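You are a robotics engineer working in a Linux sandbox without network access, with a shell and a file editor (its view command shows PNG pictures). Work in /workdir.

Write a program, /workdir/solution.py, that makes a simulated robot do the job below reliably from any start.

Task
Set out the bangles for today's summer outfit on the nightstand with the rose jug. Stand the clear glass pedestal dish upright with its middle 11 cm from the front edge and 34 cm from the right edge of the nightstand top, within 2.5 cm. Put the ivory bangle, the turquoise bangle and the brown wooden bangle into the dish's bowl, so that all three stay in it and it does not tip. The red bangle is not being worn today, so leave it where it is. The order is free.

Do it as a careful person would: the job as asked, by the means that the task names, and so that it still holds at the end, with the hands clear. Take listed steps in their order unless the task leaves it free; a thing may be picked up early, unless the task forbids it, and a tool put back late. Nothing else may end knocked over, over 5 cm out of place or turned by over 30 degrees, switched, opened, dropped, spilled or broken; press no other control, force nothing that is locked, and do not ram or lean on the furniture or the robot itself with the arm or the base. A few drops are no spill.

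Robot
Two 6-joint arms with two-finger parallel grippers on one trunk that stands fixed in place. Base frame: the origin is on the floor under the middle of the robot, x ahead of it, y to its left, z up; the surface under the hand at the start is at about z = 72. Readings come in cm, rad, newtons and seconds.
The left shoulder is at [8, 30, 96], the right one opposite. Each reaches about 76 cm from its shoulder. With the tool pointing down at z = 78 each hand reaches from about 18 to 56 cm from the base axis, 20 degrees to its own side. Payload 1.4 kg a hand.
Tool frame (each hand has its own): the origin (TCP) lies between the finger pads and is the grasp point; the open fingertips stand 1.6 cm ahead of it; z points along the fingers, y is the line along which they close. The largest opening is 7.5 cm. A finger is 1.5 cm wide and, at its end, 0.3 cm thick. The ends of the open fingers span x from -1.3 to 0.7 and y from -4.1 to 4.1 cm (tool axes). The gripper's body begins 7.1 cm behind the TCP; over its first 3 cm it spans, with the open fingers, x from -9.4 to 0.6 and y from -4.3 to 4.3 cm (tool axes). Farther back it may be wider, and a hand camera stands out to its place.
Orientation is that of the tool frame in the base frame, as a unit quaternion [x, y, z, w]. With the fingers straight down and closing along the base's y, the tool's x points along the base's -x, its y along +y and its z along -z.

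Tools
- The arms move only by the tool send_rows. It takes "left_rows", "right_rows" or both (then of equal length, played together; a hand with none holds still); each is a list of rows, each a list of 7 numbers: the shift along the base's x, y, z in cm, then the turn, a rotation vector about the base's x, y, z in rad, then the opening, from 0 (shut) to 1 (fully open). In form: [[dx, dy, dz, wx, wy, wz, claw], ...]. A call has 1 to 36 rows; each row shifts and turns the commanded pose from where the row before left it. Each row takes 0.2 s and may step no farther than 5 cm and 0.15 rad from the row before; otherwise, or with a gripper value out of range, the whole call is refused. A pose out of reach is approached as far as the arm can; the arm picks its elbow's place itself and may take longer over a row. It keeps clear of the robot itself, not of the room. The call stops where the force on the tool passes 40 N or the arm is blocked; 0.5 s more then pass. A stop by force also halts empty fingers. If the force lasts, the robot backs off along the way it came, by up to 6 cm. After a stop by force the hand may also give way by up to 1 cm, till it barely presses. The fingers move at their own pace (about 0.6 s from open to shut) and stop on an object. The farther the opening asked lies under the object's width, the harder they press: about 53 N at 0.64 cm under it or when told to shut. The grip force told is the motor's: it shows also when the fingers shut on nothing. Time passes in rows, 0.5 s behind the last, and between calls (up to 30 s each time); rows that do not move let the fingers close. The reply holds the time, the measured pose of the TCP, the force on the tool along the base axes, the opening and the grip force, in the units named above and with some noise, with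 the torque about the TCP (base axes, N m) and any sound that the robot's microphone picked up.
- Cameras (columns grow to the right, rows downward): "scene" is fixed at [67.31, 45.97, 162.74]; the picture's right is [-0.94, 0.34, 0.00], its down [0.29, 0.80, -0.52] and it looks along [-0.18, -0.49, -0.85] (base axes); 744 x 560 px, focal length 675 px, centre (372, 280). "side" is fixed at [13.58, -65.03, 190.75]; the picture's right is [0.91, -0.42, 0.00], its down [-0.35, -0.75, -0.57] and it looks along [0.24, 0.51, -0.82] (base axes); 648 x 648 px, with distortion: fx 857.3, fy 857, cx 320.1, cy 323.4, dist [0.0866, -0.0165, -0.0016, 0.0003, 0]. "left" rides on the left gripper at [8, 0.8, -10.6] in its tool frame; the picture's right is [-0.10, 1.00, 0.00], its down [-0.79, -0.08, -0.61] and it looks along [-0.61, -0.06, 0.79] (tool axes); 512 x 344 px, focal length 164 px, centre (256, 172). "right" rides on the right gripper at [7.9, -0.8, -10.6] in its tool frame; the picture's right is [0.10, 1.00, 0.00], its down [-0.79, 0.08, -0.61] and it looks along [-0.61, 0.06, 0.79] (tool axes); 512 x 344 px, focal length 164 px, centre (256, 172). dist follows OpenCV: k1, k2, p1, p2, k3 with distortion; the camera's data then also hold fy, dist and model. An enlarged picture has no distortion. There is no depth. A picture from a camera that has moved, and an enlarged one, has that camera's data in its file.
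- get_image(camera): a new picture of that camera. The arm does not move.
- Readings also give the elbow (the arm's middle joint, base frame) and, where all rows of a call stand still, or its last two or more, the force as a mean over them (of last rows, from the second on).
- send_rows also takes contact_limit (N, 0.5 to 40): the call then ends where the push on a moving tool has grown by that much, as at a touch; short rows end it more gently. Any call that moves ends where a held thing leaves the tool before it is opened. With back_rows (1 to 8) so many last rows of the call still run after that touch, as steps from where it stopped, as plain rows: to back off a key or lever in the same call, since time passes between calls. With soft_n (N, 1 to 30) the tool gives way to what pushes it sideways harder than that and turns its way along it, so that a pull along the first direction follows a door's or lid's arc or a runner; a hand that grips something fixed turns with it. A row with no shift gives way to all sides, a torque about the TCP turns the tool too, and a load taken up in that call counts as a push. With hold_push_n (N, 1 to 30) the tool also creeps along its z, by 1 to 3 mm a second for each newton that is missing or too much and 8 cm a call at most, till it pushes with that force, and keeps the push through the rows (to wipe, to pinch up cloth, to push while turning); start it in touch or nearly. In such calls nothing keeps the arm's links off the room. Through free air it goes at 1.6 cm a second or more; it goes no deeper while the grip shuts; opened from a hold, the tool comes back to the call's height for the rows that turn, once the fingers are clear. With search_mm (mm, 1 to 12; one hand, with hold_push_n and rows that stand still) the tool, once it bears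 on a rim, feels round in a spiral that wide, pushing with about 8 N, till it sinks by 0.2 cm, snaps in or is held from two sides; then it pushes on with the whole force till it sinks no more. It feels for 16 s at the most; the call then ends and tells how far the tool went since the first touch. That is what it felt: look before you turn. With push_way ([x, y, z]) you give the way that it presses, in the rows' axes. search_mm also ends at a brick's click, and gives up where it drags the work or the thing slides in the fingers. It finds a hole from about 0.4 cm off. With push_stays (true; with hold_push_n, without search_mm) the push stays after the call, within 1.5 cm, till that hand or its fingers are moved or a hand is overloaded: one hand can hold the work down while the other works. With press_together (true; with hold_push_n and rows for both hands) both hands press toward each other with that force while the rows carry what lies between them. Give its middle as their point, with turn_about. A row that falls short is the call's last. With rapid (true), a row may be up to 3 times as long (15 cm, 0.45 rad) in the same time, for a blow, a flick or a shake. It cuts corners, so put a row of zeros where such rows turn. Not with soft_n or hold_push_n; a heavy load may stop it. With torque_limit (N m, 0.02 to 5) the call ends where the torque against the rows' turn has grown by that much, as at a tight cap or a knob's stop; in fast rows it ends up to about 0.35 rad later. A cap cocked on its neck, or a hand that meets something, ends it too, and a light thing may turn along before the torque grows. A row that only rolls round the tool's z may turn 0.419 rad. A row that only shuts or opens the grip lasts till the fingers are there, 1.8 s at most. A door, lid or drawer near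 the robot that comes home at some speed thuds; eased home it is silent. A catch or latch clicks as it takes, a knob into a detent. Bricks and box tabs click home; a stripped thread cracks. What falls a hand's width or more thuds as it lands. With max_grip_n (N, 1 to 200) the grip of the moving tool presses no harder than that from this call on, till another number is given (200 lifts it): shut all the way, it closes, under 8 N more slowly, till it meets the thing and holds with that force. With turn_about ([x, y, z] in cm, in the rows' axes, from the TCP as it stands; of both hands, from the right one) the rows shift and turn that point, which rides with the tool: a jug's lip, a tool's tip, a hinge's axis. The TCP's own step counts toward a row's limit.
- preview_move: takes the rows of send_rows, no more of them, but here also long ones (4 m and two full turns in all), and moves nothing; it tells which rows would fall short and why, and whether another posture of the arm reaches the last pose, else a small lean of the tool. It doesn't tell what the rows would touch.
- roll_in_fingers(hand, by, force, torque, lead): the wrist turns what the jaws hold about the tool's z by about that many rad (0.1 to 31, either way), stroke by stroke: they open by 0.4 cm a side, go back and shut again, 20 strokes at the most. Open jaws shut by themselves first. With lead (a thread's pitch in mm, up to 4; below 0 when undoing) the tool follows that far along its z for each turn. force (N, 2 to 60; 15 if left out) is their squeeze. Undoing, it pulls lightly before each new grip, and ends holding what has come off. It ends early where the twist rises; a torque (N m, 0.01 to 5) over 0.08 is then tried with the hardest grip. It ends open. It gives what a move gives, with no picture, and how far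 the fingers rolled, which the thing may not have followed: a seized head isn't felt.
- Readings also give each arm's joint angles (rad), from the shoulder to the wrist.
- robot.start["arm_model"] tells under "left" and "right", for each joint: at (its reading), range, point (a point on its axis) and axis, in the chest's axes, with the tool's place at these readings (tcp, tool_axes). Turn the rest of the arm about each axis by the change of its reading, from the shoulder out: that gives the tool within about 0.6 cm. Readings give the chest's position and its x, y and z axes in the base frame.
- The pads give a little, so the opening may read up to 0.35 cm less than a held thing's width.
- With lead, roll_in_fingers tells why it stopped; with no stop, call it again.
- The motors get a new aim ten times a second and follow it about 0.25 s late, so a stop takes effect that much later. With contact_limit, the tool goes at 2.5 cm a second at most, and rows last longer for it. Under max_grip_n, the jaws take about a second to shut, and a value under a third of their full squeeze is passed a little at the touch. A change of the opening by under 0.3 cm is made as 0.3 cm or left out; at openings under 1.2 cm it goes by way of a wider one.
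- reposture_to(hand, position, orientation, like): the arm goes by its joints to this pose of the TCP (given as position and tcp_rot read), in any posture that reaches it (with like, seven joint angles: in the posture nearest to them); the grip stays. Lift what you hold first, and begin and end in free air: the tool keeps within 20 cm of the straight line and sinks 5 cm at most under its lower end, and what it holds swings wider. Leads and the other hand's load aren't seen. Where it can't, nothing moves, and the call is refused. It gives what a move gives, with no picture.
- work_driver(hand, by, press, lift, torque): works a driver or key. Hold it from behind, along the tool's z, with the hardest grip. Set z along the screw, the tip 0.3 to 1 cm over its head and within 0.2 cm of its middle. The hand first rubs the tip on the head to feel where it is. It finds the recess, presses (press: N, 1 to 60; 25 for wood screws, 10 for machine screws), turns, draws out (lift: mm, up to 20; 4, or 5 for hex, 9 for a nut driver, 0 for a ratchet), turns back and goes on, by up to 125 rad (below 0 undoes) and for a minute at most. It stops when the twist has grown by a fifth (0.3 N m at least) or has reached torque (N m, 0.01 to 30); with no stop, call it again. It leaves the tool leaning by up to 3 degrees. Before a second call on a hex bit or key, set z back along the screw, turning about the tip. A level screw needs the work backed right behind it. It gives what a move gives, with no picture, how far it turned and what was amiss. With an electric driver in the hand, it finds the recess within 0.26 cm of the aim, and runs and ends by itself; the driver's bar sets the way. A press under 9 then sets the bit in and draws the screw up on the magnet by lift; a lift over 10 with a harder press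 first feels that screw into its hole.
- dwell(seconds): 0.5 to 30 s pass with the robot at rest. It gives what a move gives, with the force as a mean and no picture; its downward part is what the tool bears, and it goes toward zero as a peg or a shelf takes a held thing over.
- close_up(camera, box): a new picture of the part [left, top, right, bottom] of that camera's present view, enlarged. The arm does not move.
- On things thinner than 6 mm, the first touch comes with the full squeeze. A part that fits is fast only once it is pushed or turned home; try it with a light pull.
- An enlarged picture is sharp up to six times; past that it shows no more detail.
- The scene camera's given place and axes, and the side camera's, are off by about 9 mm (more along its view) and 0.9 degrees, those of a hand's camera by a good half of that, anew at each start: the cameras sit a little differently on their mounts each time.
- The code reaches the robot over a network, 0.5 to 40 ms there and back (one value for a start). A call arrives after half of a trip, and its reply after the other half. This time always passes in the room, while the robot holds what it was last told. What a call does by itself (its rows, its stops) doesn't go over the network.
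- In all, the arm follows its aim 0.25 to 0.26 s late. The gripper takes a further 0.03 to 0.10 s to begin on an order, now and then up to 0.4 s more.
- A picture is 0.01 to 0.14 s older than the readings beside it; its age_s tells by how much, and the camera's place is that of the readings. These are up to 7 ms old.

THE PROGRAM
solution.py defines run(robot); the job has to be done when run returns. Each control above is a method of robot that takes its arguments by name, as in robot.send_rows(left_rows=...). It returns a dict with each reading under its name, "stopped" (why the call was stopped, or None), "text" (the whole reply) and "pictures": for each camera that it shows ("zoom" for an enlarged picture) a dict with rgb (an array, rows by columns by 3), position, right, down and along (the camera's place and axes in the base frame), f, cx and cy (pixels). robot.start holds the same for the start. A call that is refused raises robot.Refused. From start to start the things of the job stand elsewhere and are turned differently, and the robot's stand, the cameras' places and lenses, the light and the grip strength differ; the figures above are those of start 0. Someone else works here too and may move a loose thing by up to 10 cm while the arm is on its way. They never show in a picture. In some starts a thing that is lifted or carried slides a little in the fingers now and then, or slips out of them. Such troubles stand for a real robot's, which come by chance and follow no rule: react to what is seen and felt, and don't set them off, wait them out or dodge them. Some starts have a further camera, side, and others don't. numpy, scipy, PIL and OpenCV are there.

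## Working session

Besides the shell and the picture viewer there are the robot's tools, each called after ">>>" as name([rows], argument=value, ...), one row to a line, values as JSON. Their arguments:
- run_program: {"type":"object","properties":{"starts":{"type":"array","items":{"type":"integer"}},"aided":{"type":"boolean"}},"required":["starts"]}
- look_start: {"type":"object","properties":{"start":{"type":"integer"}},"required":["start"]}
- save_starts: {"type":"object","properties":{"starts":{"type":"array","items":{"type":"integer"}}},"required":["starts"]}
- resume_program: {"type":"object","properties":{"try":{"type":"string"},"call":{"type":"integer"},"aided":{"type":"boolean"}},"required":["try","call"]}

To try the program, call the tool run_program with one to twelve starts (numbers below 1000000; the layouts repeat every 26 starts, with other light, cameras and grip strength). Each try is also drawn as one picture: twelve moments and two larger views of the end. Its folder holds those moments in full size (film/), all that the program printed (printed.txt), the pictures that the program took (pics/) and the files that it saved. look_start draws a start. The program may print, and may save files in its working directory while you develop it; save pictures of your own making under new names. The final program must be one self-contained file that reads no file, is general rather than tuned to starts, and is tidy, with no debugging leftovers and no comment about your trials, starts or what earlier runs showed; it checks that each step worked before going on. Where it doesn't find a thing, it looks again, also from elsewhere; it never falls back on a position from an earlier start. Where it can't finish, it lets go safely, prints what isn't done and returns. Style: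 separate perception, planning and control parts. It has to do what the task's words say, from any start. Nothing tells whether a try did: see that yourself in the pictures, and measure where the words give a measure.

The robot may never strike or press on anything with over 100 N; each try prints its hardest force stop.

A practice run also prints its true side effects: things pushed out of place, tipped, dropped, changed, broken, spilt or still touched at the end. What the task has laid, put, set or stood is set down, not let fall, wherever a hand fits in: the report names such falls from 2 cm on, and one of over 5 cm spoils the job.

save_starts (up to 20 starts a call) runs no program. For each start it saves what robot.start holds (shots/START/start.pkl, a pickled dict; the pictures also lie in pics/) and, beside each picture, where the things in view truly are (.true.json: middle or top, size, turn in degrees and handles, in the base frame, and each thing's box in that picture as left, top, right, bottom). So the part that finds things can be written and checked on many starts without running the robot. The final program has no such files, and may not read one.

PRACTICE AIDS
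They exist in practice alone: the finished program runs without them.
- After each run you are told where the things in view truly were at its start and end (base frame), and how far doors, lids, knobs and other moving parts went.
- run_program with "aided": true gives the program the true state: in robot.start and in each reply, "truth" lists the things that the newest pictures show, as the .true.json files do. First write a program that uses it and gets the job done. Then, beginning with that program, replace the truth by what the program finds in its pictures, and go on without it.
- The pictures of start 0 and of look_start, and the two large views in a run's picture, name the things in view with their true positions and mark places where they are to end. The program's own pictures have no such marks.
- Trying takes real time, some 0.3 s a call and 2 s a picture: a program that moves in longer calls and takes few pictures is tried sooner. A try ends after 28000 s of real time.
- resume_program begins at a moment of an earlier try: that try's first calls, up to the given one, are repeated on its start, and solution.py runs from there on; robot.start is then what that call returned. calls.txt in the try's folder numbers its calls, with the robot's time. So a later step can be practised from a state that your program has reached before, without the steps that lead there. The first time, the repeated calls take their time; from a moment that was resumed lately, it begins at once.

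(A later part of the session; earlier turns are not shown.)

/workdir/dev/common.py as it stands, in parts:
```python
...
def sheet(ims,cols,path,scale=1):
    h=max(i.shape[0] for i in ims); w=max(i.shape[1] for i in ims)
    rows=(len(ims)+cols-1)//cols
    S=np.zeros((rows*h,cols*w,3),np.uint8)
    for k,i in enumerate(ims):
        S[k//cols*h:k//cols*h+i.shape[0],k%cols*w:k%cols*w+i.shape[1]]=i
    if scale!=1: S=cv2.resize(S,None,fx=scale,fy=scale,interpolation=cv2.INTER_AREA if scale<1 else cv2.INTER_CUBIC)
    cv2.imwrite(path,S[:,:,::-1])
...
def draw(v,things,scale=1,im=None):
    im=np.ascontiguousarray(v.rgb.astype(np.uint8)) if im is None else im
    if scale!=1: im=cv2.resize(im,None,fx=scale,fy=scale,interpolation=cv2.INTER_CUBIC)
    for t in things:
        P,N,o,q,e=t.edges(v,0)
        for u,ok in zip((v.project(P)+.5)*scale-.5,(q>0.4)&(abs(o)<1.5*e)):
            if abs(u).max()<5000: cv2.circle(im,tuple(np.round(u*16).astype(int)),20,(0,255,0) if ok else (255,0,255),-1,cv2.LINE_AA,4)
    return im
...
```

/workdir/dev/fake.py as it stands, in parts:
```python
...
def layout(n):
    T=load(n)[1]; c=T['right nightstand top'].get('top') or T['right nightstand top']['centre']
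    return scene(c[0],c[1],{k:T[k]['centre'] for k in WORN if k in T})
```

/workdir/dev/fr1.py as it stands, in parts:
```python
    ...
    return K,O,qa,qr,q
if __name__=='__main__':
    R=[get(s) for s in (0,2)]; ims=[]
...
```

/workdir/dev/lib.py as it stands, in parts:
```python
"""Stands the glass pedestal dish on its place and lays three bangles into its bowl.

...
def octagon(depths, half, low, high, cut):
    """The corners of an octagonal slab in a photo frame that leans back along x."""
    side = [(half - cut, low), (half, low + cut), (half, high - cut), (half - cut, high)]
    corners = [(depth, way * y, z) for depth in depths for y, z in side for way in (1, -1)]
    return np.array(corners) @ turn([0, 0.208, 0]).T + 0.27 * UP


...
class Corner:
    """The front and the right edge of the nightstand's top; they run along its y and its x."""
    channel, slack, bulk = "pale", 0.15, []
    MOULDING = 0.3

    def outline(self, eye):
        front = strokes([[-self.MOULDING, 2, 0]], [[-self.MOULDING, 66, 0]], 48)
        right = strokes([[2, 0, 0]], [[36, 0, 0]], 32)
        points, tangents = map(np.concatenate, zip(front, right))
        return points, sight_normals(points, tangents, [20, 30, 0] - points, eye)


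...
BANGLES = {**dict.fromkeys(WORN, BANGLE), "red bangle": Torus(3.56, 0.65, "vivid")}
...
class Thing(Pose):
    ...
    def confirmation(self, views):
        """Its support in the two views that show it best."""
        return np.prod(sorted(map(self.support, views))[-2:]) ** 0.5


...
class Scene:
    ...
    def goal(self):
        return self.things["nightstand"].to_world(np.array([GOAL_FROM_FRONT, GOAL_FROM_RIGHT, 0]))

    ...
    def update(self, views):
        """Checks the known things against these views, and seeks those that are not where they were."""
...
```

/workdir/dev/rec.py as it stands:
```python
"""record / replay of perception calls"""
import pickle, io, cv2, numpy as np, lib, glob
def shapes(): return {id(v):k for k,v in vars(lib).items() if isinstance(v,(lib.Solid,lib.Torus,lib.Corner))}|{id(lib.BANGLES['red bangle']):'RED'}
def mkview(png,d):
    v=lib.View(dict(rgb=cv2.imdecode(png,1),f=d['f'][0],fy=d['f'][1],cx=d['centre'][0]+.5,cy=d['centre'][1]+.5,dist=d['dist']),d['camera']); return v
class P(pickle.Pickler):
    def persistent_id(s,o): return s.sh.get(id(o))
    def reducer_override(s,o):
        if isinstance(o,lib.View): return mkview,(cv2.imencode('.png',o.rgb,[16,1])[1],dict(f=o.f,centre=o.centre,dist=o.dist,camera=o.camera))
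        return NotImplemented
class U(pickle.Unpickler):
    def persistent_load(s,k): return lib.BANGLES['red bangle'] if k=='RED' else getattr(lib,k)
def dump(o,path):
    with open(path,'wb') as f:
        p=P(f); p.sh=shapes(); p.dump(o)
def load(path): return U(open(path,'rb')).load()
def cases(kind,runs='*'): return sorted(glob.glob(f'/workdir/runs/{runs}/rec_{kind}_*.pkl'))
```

```bash
cd /workdir/dev; cat > mv.sh <<'E'
awk -v a=$2 -v b=$3 '/^[0-9]/{p=($1>=a && $1<=b); if(p) printf "\n%s",$0; next} p{printf "%s",$0}' /workdir/runs/$1/moves.txt | sed -e 's/  */ /g' -e 's/\[ /[/g' -e 's/ \]/]/g' -e 's/ n=/ n/' -e 's/got \[[^]]*\] //' | cut -d' ' -f1,4- ; echo
E
grep -n "Trouble: some" /workdir/runs/015*/log.txt | cut -d/ -f4- | cut -c1-50 | tr '\n' ' '; echo; grep -v way /workdir/runs/015_start19/log.txt | sed -n 4,32p | cut -c1-170; ./mv.sh 015_start19 48 75
```

```text
015_start11/log.txt:20:[52 62s] Trouble: something 015_start11/log.txt:46:[104 112s] Trouble: somethi 015_start11/log.txt:47:[107 116s] Trouble: somethi 015_start11/log.txt:74:[170 174s] Trouble: somethi 015_start15/log.txt:24:[58 68s] Trouble: something 015_start19/log.txt:24:[62 72s] Trouble: something 015_start19/log.txt:25:[66 77s] Trouble: something 015_start19/log.txt:52:[122 130s] Trouble: somethi 015_start23/log.txt:42:[106 119s] Trouble: somethi 015_start23/log.txt:43:[110 124s] Trouble: somethi 015_start23/log.txt:70:[165 177s] Trouble: somethi 015_start6/log.txt:26:[72 83s] Trouble: something  015_start6/log.txt:53:[127 136s] Trouble: somethin 015_start6/log.txt:80:[179 188s] Trouble: somethin 015_start6/log.txt:107:[242 249s] Trouble: somethi 
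[25 21s] PLAN dish dish right 0.6 0.6 1.0 4.5
[32 49s]   locate tool [ 57.99 -10.9   91.8 ] err [0.21 0.18 1.84] [ 3.3 -6.3 -1.8] gap 3.59
[33 49s] track dish True [68.69 -6.72 71.98] 0.50 cam [-0.24 -0.48  0.63] [0.5 0.3 0.2] TRUE [68.0, -6.5, 78.4] 0
[36 52s]   locate tool [ 61.13 -10.43  88.09] err [0.54 0.01 1.67] [ 3.2 -6.  -1.7] gap 3.59
[37 52s] track dish True [68.7  -6.7  71.98] 0.50 cam [ 0.29 -0.15 -0.22] [-0.1 -0.1  0. ] TRUE [68.0, -6.5, 78.4] 0
[39 53s]   locate tool [ 61.85 -10.17  87.31] err [0.53 0.24 1.63] [ 3.2 -6.  -1.4] gap 3.59
[40 53s] track dish True [68.68 -6.68 71.97] 0.50 cam [-0.02  0.16 -0.06] [-0.1 -0.   0.3] TRUE [68.0, -6.5, 78.4] 0
[42 54s]   locate tool [ 63.13 -10.45  86.21] err [0.72 0.18 1.54] [ 2.9 -5.8 -1.5] gap 3.59
[43 54s] track dish True [68.71 -6.7  71.98] 0.50 cam [ 0.19 -0.02 -0.09] [-0.2  0.  -0.2] TRUE [68.0, -6.5, 78.4] 0
[45 56s]   locate tool [ 64.1  -10.12  85.08] err [0.86 0.17 1.52] [ 2.9 -6.  -1.5] gap 3.59
[46 56s] track dish True [68.66 -6.72 71.98] 0.51 cam [ 0.11  0.   -0.11] [-0.1 -0.4 -0.1] TRUE [68.0, -6.5, 78.4] 0
[50 59s]   locate tool [ 65.22 -10.41  84.04] err [0.96 0.12 1.41] [ 2.7 -6.1 -1.6] gap 3.59
[51 59s] track dish True [68.78 -6.7  71.99] 0.55 cam [ 0.2   0.01 -0.09] [-0.1  0.2 -0.1] TRUE [68.0, -6.5, 78.4] 0
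[62 72s] Trouble: something holds the right hand back
[66 77s] Trouble: something holds the right hand back
[72 82s] lower 0.71 tool [ 63.23 -11.16  84.93] err [1.03 0.14 1.42] [ 2.7 -6.2 -1.8] gap 0.29 off [0.08 0.05 0.71] TRUE [65.3, -7.1, 79.5] 3
[72 82s] before let go [66.72 -7.68 72.77] tilt 0.8 TRUE [65.3, -7.1, 79.5] 3
[74 83s] let go tool [ 63.73 -11.01  85.27] err [1.03 0.14 1.42] [ 2.7 -6.2 -1.8] gap 3.59 TRUE [65.5, -7.0, 78.4] 0 TRUE [65.5, -7.0, 78.4] 0
[85 95s] update 4 views; turqu[43.   7.4]0.90 woode[45.7 17.3]0.78 red b[ 42.8 -28.1]0.89 ivory[ 41.9 -15.4]0.93 night[ 36.7 -37.4]0.60 photo[57.9  3.5]0.69 jug[ 65.3 -25
[85 95s] PLAN dish dish right 0.8 0.85 1.0 4.9
[91 107s]   locate tool [ 54.7  -11.95  90.52] err [0.   0.22 2.1 ] [ 3.6 -6.5 -1.2] gap 3.59
[92 107s] track dish True [66.27 -7.25 71.97] 0.48 cam [-0.66 -0.76  0.96] [ 0.4 -0.2  0.8] TRUE [65.5, -7.0, 78.4] 0
[98 113s]   locate tool [ 58.2  -11.18  87.14] err [-0.08  0.38  2.08] [ 3.4 -6.4 -1.2] gap 3.59
[99 113s] track dish True [66.27 -7.25 71.97] 0.48 cam [-0.05  0.21 -0.02] [-0.2  0.1 -0. ] TRUE [65.5, -7.0, 78.4] 0
[101 114s]   locate tool [ 59.52 -11.39  86.58] err [-0.08  0.35  2.1 ] [ 3.4 -6.4 -1.2] gap 3.59
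[102 114s] track dish True [66.29 -7.24 71.97] 0.49 cam [-0.01 -0.01 -0.04] [-0.  -0.2 -0.1] TRUE [65.5, -7.0, 78.4] 0
[104 115s]   locate tool [ 60.86 -11.26  85.65] err [-0.1   0.36  2.09] [ 3.2 -6.4 -1.3] gap 3.59
[105 115s] track dish True [66.31 -7.22 71.97] 0.46 cam [0.02 0.04 0.  ] [-0.2  0.  -0.1] TRUE [65.5, -7.0, 78.4] 0
[107 116s]   locate tool [ 62.16 -11.09  84.79] err [0.01 0.36 2.07] [ 3.  -6.5 -1.4] gap 3.59

48 n2 cmd [-0.43 0.42 -0.69] [-0.1 0.3 0.4] at [64.14 -10.27 82.36] F [6.5 1.3 0.7] gap 3.59 ([68.0, -6.5, 78.4], 0) short [0.07 -0.13 0.27] [0.1 0.3 -0.3]
49 n2 cmd [0.41 -0.48 0.74] [0.5 0.1 -1.1] at [64.26 -10.53 82.63] F [-6.5 -2.7 1.] gap 3.59 ([68.0, -6.5, 78.4], 0) short [-0.05 0.13 -0.] [-0.1 -0.1 0.1]
52 n2 cmd [-0.14 0.46 0.75] [-0.2 -1.3 0.3] at [64.2 -10.3 82.58] F [-0.1 -0.5 0.4] gap 3.59 ([68.0, -6.5, 78.4], 0) short [-0.04 -0.05 0.18] [0.2 -0.1 0.3]
53 n2 cmd [0.03 -0.35 0.17] [0.3 0.1 0.7] at [64.08 -10.54 82.33] F [7. 2.5 -2.1] gap 3.59 ([68.0, -6.5, 78.4], 0) short [0.08 0.19 0.43] [0. -0.3 0.1]
54 n2 cmd [0.17 0.51 0.88] [-0.3 -0.6 0.1] at [64.19 -10.28 83.18] F [10. 3.8 -1.4] gap 3.59 ([68.0, -6.5, 78.4], 0) short [-0.03 -0.07 -0.42] [0.2 0.4 -0.5]
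55 n2 cmd [-0.24 -0.12 -1.47] [0.3 1.4 -0.9] at [64.2 -10.28 83.13] F [-4.6 -1.3 1.] gap 3.59 ([68.0, -6.5, 78.4], 0) short [-0.04 -0.07 -0.37] [-0.3 0.2 0.2]
56 n2 cmd [0.21 -0.01 -0.2] [-0.4 -0.6 0.6] at [64.28 -10.24 82.99] F [-4.7 -1.9 0.9] gap 3.59 ([68.0, -6.5, 78.4], 0) short [-0.12 -0.11 -0.23] [-0.1 0.2 0.3]
57 n1 cmd [0. 0. 0.] [0. 0. 0.] at [64.36 -10.19 82.79] F [2.6 0.2 1.1] gap 0.29 ([67.9, -6.3, 78.5], 2) short [-0.08 -0.05 0.2] [0.2 0.3 -0.4]
58 n1 cmd [0. 0. 0.] [0. 0. 0.] at [64.36 -10.19 82.79] F [2. 0.7 0.9] gap 0.29 ([67.9, -6.3, 78.5], 2) short [0. 0. 0.] [0. 0. 0.]
59 n4 cmd [-0.07 -0.02 2.29] [0.1 -0.2 0.] at [63.86 -10.3 83.] F [3.9 1.3 -2.6] gap 0.29 ([67.3, -6.5, 78.4], 0) short [0.5 0.11 1.19] [0.5 -1.7 0.]
60 n4 cmd [0.77 0.2 1.38] [0.7 -2.4 0.] at [63.76 -10.42 83.27] F [2.7 0.6 -4.1] gap 0.29 ([67.2, -6.6, 78.6], 0) short [0.6 0.23 0.92] [1.2 -1.9 -0.2]
61 n3 cmd [0.13 0.28 0.3] [1.6 -0.8 -0.2] at [63.98 -10.21 83.75] F [11.7 3.9 -2.9] gap 0.29 ([67.4, -6.3, 79.2], 1) short [0.38 0.02 0.44] [-0.1 -1. -0.1]
62 n4 cmd [-1.58 -0.41 -3.16] [-2.1 5.4 0.7] at [63.26 -10.51 83.07] F [-6. -1.7 0.5] gap 0.29 ([66.6, -6.5, 78.5], 1) short [-0.76 -0.06 -1.87] [-0.8 2.6 -0.1]
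63 n4 cmd [-0.55 -0.28 1.62] [0.4 -3.9 -0.4] at [62.15 -10.8 82.81] F [8. 1.3 -2.3] gap 0.29 ([65.3, -6.9, 78.5], 1) short [0.49 0.16 1.29] [0.4 -1.3 0.3]
64 n4 cmd [0.62 0.39 1.74] [0.8 -1.3 0.7] at [62.27 -10.57 83.69] F [1.8 0.8 -3.7] gap 0.29 ([65.4, -6.6, 79.3], 1) short [0.37 -0.07 0.41] [0.3 -1.3 -0.2]
65 n2 cmd [0.38 -0.71 -0.04] [-0.1 -1.2 -1.] at [62.74 -10.96 83.92] F [-1. -0.6 -2.7] gap 0.29 ([65.9, -6.8, 79.7], 2) short [-0.1 0.32 0.18] [0.4 0.1 0.2]
66 n2 cmd [-0.85 -0.36 -2.11] [-1.1 2.9 -0.2] at [62.32 -11.18 83.35] F [2.7 1.6 -1.] gap 0.29 ([65.4, -7.0, 79.1], 1) short [0.06 0.02 -0.32] [-0.2 0.2 -0.1]
67 n3 cmd [0.24 0.18 1.99] [2.1 -2.5 -0.] at [62.24 -11.24 84.05] F [6.1 2.4 -3.] gap 0.29 ([65.3, -7.0, 79.9], 2) short [-0.12 -0.11 0.05] [-0.2 -0. 0.1]
68 n1 cmd [-0.06 -0.05 -0.25] [0. 0. 0.] at [62.15 -11.31 83.83] F [5.3 2.3 -2.7] gap 0.29 ([65.2, -7.1, 79.7], 2) short [0.03 0.02 -0.03] [0. 0. 0.]
69 n2 cmd [-0.23 -0.09 -1.28] [-0.3 1. 0.] at [62.2 -11.29 83.72] F [3. 1.6 -0.3] gap 0.29 ([65.3, -7.0, 79.7], 2) short [-0.06 -0.04 -0.14] [-0.3 0.2 0.]
70 n1 cmd [-0.04 -0.03 -0.25] [0. 0. 0.] at [62.09 -11.34 83.48] F [2.1 0.4 -0.4] gap 0.29 ([65.1, -7.1, 79.4], 2) short [0.07 0.02 -0.01] [0. -0.2 0.1]
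71 n1 cmd [0.02 -0. -0.25] [0. 0. 0.] at [62.13 -11.32 83.45] F [1.3 1.1 -0.6] gap 0.29 ([65.2, -7.1, 79.4], 2) short [-0.02 -0.02 -0.22] [-0.1 0.1 -0.]
72 n1 cmd [-0. -0.01 -0.25] [0. 0. 0.] at [62.2 -11.3 83.51] F [-0.8 0.3 0.] gap 0.29 ([65.3, -7.1, 79.5], 3) short [-0.07 -0.03 -0.31] [0. 0.3 -0.1]
73 n1 cmd [0. 0. 0.] [0. 0. 0.] at [62.7 -11.15 83.84] F [-0.4 -0.6 0.1] gap 3.59 ([65.6, -6.9, 78.5], 2) short [-0.5 -0.15 -0.33] [-0.7 1.5 0.2]
74 n1 cmd [0. 0. 0.] [0. 0. 0.] at [62.7 -11.15 83.85] F [0.1 0.1 -0.6] gap 3.59 ([65.5, -7.0, 78.4], 0) short [0. 0. -0.01] [0. 0. 0.]
75 n9 cmd [-4.57 -0.06 4.87] [-0.3 -0.4 0.1] at [58.78 -11.15 88.72] F [6.3 1.9 -0.5] gap 3.59 ([65.5, -7.0, 78.4], 0) short [-0.44 -0.24 -0.76] [-0.2 1.4 0.]
```

```bash
cd /workdir/dev; ./mv.sh 015_start15 44 59; ./mv.sh 015_start11 42 53;  ./mv.sh 015_start6 62 73; tail -5 /workdir/runs/015_start11/log.txt | cut -c1-330
```

```text
46 n3 cmd [0.97 -0.13 -1.13] [-0.1 0.9 0.3] at [59.82 -15.24 84.14] F [-8.4 -0.7 2.6] gap 3.6 ([63.0, -11.5, 78.4], 0) short [0.03 -0.09 -0.04] [0. 0. -0.1]
49 n2 cmd [0.26 -0.01 0.14] [0. -0.8 0.1] at [60. -15.34 84.06] F [-3.6 -0.1 1.2] gap 3.6 ([63.0, -11.5, 78.4], 0) short [-0.14 0.03 -0.04] [-0.3 -0. 0.2]
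50 n2 cmd [-0.58 0.33 0.29] [-0.2 -0.1 0.7] at [59.65 -15.23 83.77] F [3.5 0.9 -0.1] gap 3.6 ([63.0, -11.5, 78.4], 0) short [0.21 -0.08 0.25] [0.1 -0.4 -0.2]
51 n2 cmd [0.89 -0.49 0.9] [0. -1.5 -1.1] at [59.9 -15.51 83.94] F [-0.2 1. -2.2] gap 3.6 ([63.0, -11.5, 78.4], 0) short [-0.04 0.2 0.08] [0.3 0.1 0.2]
52 n2 cmd [-0.4 0.73 -0.16] [0.9 0.9 0.8] at [59.86 -15.21 83.98] F [-0.7 -0.5 -2.4] gap 3.6 ([63.0, -11.5, 78.4], 0) short [-0. -0.1 0.04] [0. 0.1 -0.]
53 n1 cmd [0. 0. 0.] [0. 0. 0.] at [60.04 -15.02 84.33] F [0.9 0.5 0.5] gap 0.43 ([62.7, -10.8, 78.6], 4) short [-0.18 -0.19 -0.35] [-0.7 0.2 -0.3]
54 n1 cmd [0. 0. 0.] [0. 0. 0.] at [60.04 -15.02 84.33] F [1.5 -0.4 0.] gap 0.43 ([62.7, -10.8, 78.6], 4) short [0. 0. 0.] [0. 0. 0.]
55 n3 cmd [0. 0. 1.4] [0. 0. 0.] at [59.51 -15.13 84.45] F [0.3 0.3 -4.8] gap 0.43 ([62.1, -11.0, 78.6], 3) short [0.53 0.11 1.28] [0.6 -1.6 0.]
56 n4 cmd [0.86 -0.23 1.54] [0.9 -2.4 -0.4] at [59.72 -15.36 85.04] F [0.1 -0.8 -4.5] gap 0.43 ([62.2, -11.0, 79.1], 2) short [0.32 0.34 0.69] [0.9 -1.6 0.2]
57 n3 cmd [-0.31 0.59 0.04] [0.7 -0.7 0.6] at [59.71 -15.02 85.31] F [5.5 2.1 -3.7] gap 0.43 ([62.3, -10.9, 79.5], 3) short [0.33 0. 0.42] [0.4 -0.6 -0.2]
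58 n4 cmd [-1.44 -0.72 -3.25] [-3. 5. -0.2] at [58.97 -15.41 84.36] F [1.4 -0.3 1.3] gap 0.43 ([61.5, -11.4, 78.5], 1) short [-0.27 0. -1.1] [-0.2 1.7 -0.1]
59 n4 cmd [-0.02 -0.49 2.43] [3.1 -4. -0.2] at [58.18 -16.06 84.55] F [1.2 0.1 -4.4] gap 0.43 ([60.6, -11.7, 78.7], 3) short [0.29 0.24 1.03] [0.4 -1.7 0.3]


44 n3 cmd [0.88 0.04 -1.38] [-0.7 0.4 0.4] at [61.95 -10.08 86.44] F [-6.6 -1.9 0.2] gap 3.57 ([68.0, -6.5, 78.4], 0) short [0.39 -0.03 0.16] [0.3 -0.3 -0.4]
45 n2 cmd [0.41 -0. 0.19] [0.7 -0.3 -0.7] at [62.65 -10.06 86.81] F [-10. -3.1 0.6] gap 3.57 ([68.0, -6.5, 78.4], 0) short [-0.31 -0.05 -0.21] [-0.2 0.2 0.1]
46 n2 cmd [-0.36 -0.07 0.39] [0.1 -0.6 0.1] at [62.22 -10.24 86.12] F [6.2 1.7 -0.6] gap 3.57 ([68.0, -6.5, 78.4], 0) short [0.12 0.13 0.48] [-0.2 -0.3 0.1]
47 n2 cmd [0.22 0.43 0.91] [-0.8 -0.7 0.5] at [62.36 -10.09 86.48] F [-1.3 -1.9 -4.7] gap 3.57 ([68.0, -6.5, 78.4], 0) short [-0.02 -0.02 0.12] [0.3 -0.1 0.1]
50 n3 cmd [0.77 0.49 -1.79] [0.7 0.9 0.1] at [63.38 -9.52 86.39] F [-6.3 -2.6 1.2] gap 3.57 ([68.0, -6.5, 78.4], 0) short [-0.04 -0.21 -0.67] [-0.4 0.5 -0.3]
51 n2 cmd [0.17 -0.8 -0.67] [-0.8 0.4 -1.1] at [63.56 -9.93 86.02] F [-4.5 -1.3 0.6] gap 3.57 ([68.0, -6.5, 78.4], 0) short [-0.22 0.2 -0.3] [0.1 0.4 0.3]
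52 n3 cmd [0.41 0.06 2.03] [0.6 -1.9 -0.] at [63.61 -9.97 86.2] F [-1.2 0. -2.5] gap 3.57 ([68.0, -6.5, 78.4], 0) short [0.2 0.05 0.79] [0.4 -0.8 0.2]
53 n9 cmd [-4.86 -0.05 3.52] [-0.3 0.9 0.4] at [59.35 -10.18 90.36] F [8.9 4.3 -0.7] gap 3.57 ([68.0, -6.5, 78.4], 0) short [-0.02 -0.07 0.03] [-0.1 -0.1 -0.4]


63 n2 cmd [-0.31 0.16 -0.36] [-0.8 0.8 -0.4] at [64.48 -15.19 84.68] F [-4.2 -1.4 0.6] gap 3.59 ([68.0, -11.5, 78.4], 0) short [0. -0.14 0.07] [0.2 -0.6 -0.]
64 n2 cmd [-0.01 -0.43 0.7] [0.7 -1.4 0.] at [64.46 -15.48 84.52] F [3. 1.6 -0.6] gap 3.59 ([68.0, -11.5, 78.4], 0) short [0.02 0.15 0.23] [0. -0.1 -0.1]
65 n2 cmd [0.24 0.52 0.66] [0.2 -0.4 -0.4] at [64.43 -15.26 84.58] F [-1.8 -1.1 -1.2] gap 3.59 ([68.0, -11.5, 78.4], 0) short [0.05 -0.07 0.17] [0.1 -0.1 0.4]
66 n2 cmd [0.11 -0.37 0.14] [-0.1 -0. 0.7] at [64.46 -15.46 84.6] F [-1.2 0.9 -0.6] gap 3.59 ([68.0, -11.5, 78.4], 0) short [0.02 0.13 0.15] [-0.1 -0.3 -0.2]
67 n2 cmd [0.16 0.45 0.41] [-0.2 -1.2 -0.2] at [64.79 -15.17 85.17] F [-1.3 -0.5 0.3] gap 3.59 ([68.0, -11.5, 78.4], 0) short [-0.31 -0.16 -0.42] [-0.3 1.1 -0.2]
68 n1 cmd [0. 0. 0.] [0. 0. 0.] at [64.77 -15.18 85.18] F [0.8 0. -0.6] gap 0.44 ([67.8, -11.2, 78.5], 2) short [0.02 0.01 -0.01] [0.4 0. 0.3]
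69 n1 cmd [0. 0. 0.] [0. 0. 0.] at [64.77 -15.18 85.18] F [1.9 -0.3 0.5] gap 0.44 ([67.8, -11.2, 78.5], 2) short [0. 0. 0.] [0. 0. 0.]
70 n4 cmd [-0.21 -0.06 1.13] [-0.2 0.8 -0.] at [64.21 -15.36 85.26] F [-0.7 -0.3 -1.3] gap 0.44 ([67.0, -11.4, 78.4], 0) short [0.56 0.18 1.32] [0.4 -2. 0.1]
71 n4 cmd [0.77 0.24 1.59] [0.6 -2.8 0.1] at [64.27 -15.35 85.53] F [2.7 1.1 -3.5] gap 0.44 ([67.0, -11.5, 78.6], 1) short [0.5 0.17 1.05] [0.8 -2. -0.2]
72 n3 cmd [-1.05 -0.32 -2.65] [-1.2 4.1 0.1] at [64.13 -15.4 85.29] F [1. -0.5 -0.9] gap 0.44 ([66.9, -11.5, 78.5], 1) short [-0.47 -0.15 -1.13] [-0.4 1.9 0.1]
73 n4 cmd [-0.54 -0.49 1.82] [2. -3.1 -0.2] at [62.98 -15.9 85.41] F [6.6 1.6 -4.3] gap 0.44 ([65.7, -11.8, 78.5], 1) short [0.63 0.27 1.06] [0.3 -2.1 0.2]

[446 425s]   way [49.6 -2.6 93.4] [44.7  5.9 95.6] [39.9 14.5 97.8] [ 35.  23. 100.] cost 32 clear 6.8
[449 431s]   way [ 32.1 -35.2 100.2] [ 33.1 -31.1 100.2] [ 34.  -27.1 100.1] [ 35. -23. 100.] cost 13 clear 19.6
[456 435s] update 4 views; red b[ 41.8 -27.1]0.86 night[ 35.7 -39.9]0.81 photo[56.9  4.7]0.55 jug[ 64.4 -24.7]0.45 lamp[62.7 22.3]0.47 dish[47.4 -5.4]0.62 bowl ['ivory bangle', 'turquoise bangle', 'wooden bangle'] missing [] dish_err 0.85
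[456 435s] Done.
[456 435s] real 545 cpu 60 MB 260
```

```bash
cd /workdir/dev; cat > s1.py <<'E'
import rec, sys, time
from lib import *
from common import *
def truthmap(T):
    c=np.array(T['right nightstand top'].get('top') or T['right nightstand top']['centre'])[:2]
    M={'nightstand':c+[-9,-37],'photo frame':c+[12.03,4.17],'jug':c+[19.5,-25],'lamp':c+[17.8,21.4],'dish':np.array(T['glass pedestal dish']['centre'][:2])}
    for k in BANGLES:
        if k in T: M[k]=np.array(T[k]['centre'][:2])
    return M
def first(run): return rec.cases('update',run)[0]
def report(s,M,views):
    names=[k for k in M if k in s.things]; A=np.array([M[k] for k in names]); B=np.array([s.things[k].p[:2] for k in names])
    good=np.ones(len(names),bool)
    for _ in range(3):
        a,b=A[good].mean(0),B[good].mean(0); z=((B[good]-b)@[1,1j])*np.conj((A[good]-a)@[1,1j]); rot=z.sum()/abs(z.sum())
        back=lambda P:((P-b)@[1,1j])/rot+a@[1,1j]
        E=back(B)-A@[1,1j]; good=abs(E)<max(1.0,np.sort(abs(E))[len(E)//2])+1e-6
    g=back(s.goal[None,:2])[0]-(M['nightstand']+[11,34])@[1,1j] if 'nightstand' in s.things else np.nan
    return 'off %5.1f %5.1f rot %4.1f goal %5.2f %5.2f |'%(*(b-a),np.degrees(np.angle(rot)),np.real(g),np.imag(g))+' '.join('%s %.1f/%.2f'%(k[:3],abs(e),s.things[k].confirmation(views)) for k,e in zip(names,E))+' MISSING %s'%[k for k in M if k not in s.things]*(len(names)<len(M))
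if __name__=='__main__':
    import glob,os
    for run in sys.argv[1:]:
      for r in sorted(glob.glob('/workdir/runs/'+run)):
        r=os.path.basename(r)
        if not rec.cases('update',r): continue
        D=rec.load(first(r)); s,views=D['args'][:2]; t=time.time(); s.update(views)
        print(r,report(s,truthmap(D['truth']),views),'%.0fs'%(time.time()-t),flush=True)
        ims=[draw(v,s.things.values()) for v in views]; sheet(ims,3,f'/workdir/view/s_{r}.jpg',0.8)
E
python s1.py '013_*' '015_*'
```

```text
013_start15 off   0.1  -0.1 rot -0.2 goal -0.01  0.04 |nig 0.0/0.65 pho 0.0/0.80 jug 0.0/0.56 lam 0.1/0.58 dis 0.0/0.67 ivo 0.0/0.92 tur 0.0/0.82 woo 0.1/0.76 red 0.0/0.91 19s
013_start17 off  -0.2  -0.2 rot -0.5 goal  0.01  0.13 |nig 0.2/0.76 pho 0.1/0.73 jug 0.1/0.49 lam 0.1/0.53 dis 0.0/0.74 ivo 0.1/0.91 tur 0.0/0.79 woo 0.1/0.75 red 0.1/0.90 19s
013_start19 off   0.8  -0.1 rot -0.2 goal -0.11  0.18 |nig 0.1/0.76 pho 0.0/0.78 jug 0.1/0.57 lam 0.1/0.59 dis 0.0/0.51 ivo 0.1/0.94 tur 0.0/0.89 woo 0.0/0.84 red 0.1/0.90 19s
013_start21 off  -0.3   0.1 rot -0.0 goal -0.09 -0.08 |nig 0.1/0.80 pho 0.0/0.82 jug 0.0/0.56 lam 0.1/0.51 dis 0.0/0.61 ivo 0.0/0.87 tur 0.0/0.86 woo 0.1/0.79 red 0.0/0.84 19s
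013_start23 off  -0.3   0.8 rot -0.0 goal -0.07  0.06 |nig 0.1/0.75 pho 0.1/0.60 jug 0.1/0.50 lam 0.1/0.57 dis 0.0/0.68 ivo 0.0/0.89 tur 4.5/0.77 woo 4.3/0.42 red 0.0/0.84 18s
013_start4 off  -0.1  -0.4 rot  0.1 goal  0.02  0.00 |nig 0.0/0.79 pho 0.0/0.77 jug 0.0/0.56 lam 0.1/0.58 dis 0.0/0.71 ivo 0.0/0.91 tur 0.0/0.87 woo 0.1/0.75 red 0.0/0.91 19s
013_start5 off  -0.0  -0.2 rot -0.1 goal -0.06 -0.02 |nig 0.0/0.70 pho 0.1/0.72 jug 0.1/0.58 lam 0.1/0.56 dis 0.0/0.56 ivo 0.0/0.95 tur 0.0/0.89 woo 0.0/0.79 red 0.0/0.93 19s
013_start7 off   0.1  -0.1 rot -0.1 goal -0.01 -0.00 |nig 0.0/0.64 pho 0.1/0.78 jug 0.1/0.50 lam 0.1/0.56 dis 0.0/0.64 ivo 0.0/0.94 tur 0.0/0.90 woo 0.1/0.82 red 0.0/0.93 19s
015_start11 off  -0.1   1.0 rot -0.0 goal -0.15 -3.40 |nig 3.4/0.85 pho 0.1/0.71 jug 0.2/0.48 lam 0.4/0.48 dis 0.1/0.68 ivo 0.2/0.91 tur 0.2/0.76 woo 2.2/0.69 red 0.1/0.90 19s
015_start15 off   0.0  -0.1 rot -0.2 goal -0.02  0.04 |nig 0.0/0.64 pho 0.0/0.80 jug 0.0/0.56 lam 0.0/0.60 dis 0.1/0.67 ivo 0.0/0.92 tur 0.0/0.84 woo 0.1/0.76 red 0.0/0.90 19s
015_start19 off   0.9  -0.1 rot -0.3 goal -0.11  0.15 |nig 0.1/0.75 pho 0.0/0.78 jug 0.1/0.57 lam 0.1/0.58 dis 0.0/0.51 ivo 0.1/0.94 tur 0.0/0.90 woo 0.0/0.84 red 0.1/0.90 19s
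015_start23 off  -0.1   1.5 rot -0.3 goal -0.08  0.06 |nig 0.1/0.75 pho 5.1/0.60 jug 0.1/0.50 lam 0.1/0.56 dis 0.0/0.67 ivo 0.0/0.87 tur 6.0/0.81 woo 5.8/0.42 red 0.0/0.82 19s
015_start6 off  -0.0  -0.2 rot -0.1 goal -0.03 -0.13 |nig 0.1/0.72 pho 0.0/0.79 jug 0.1/0.57 lam 0.1/0.53 dis 0.1/0.61 tur 0.1/0.89 woo 0.1/0.87 red 0.0/0.94 MISSING ['ivory bangle'] 17s
015_start9 off  -0.6  -0.3 rot  0.1 goal -0.01  0.02 |nig 0.1/0.74 pho 0.1/0.68 jug 0.1/0.53 lam 0.0/0.55 dis 0.0/0.67 ivo 0.0/0.94 tur 0.0/0.87 woo 0.1/0.79 red 0.0/0.93 18s
```

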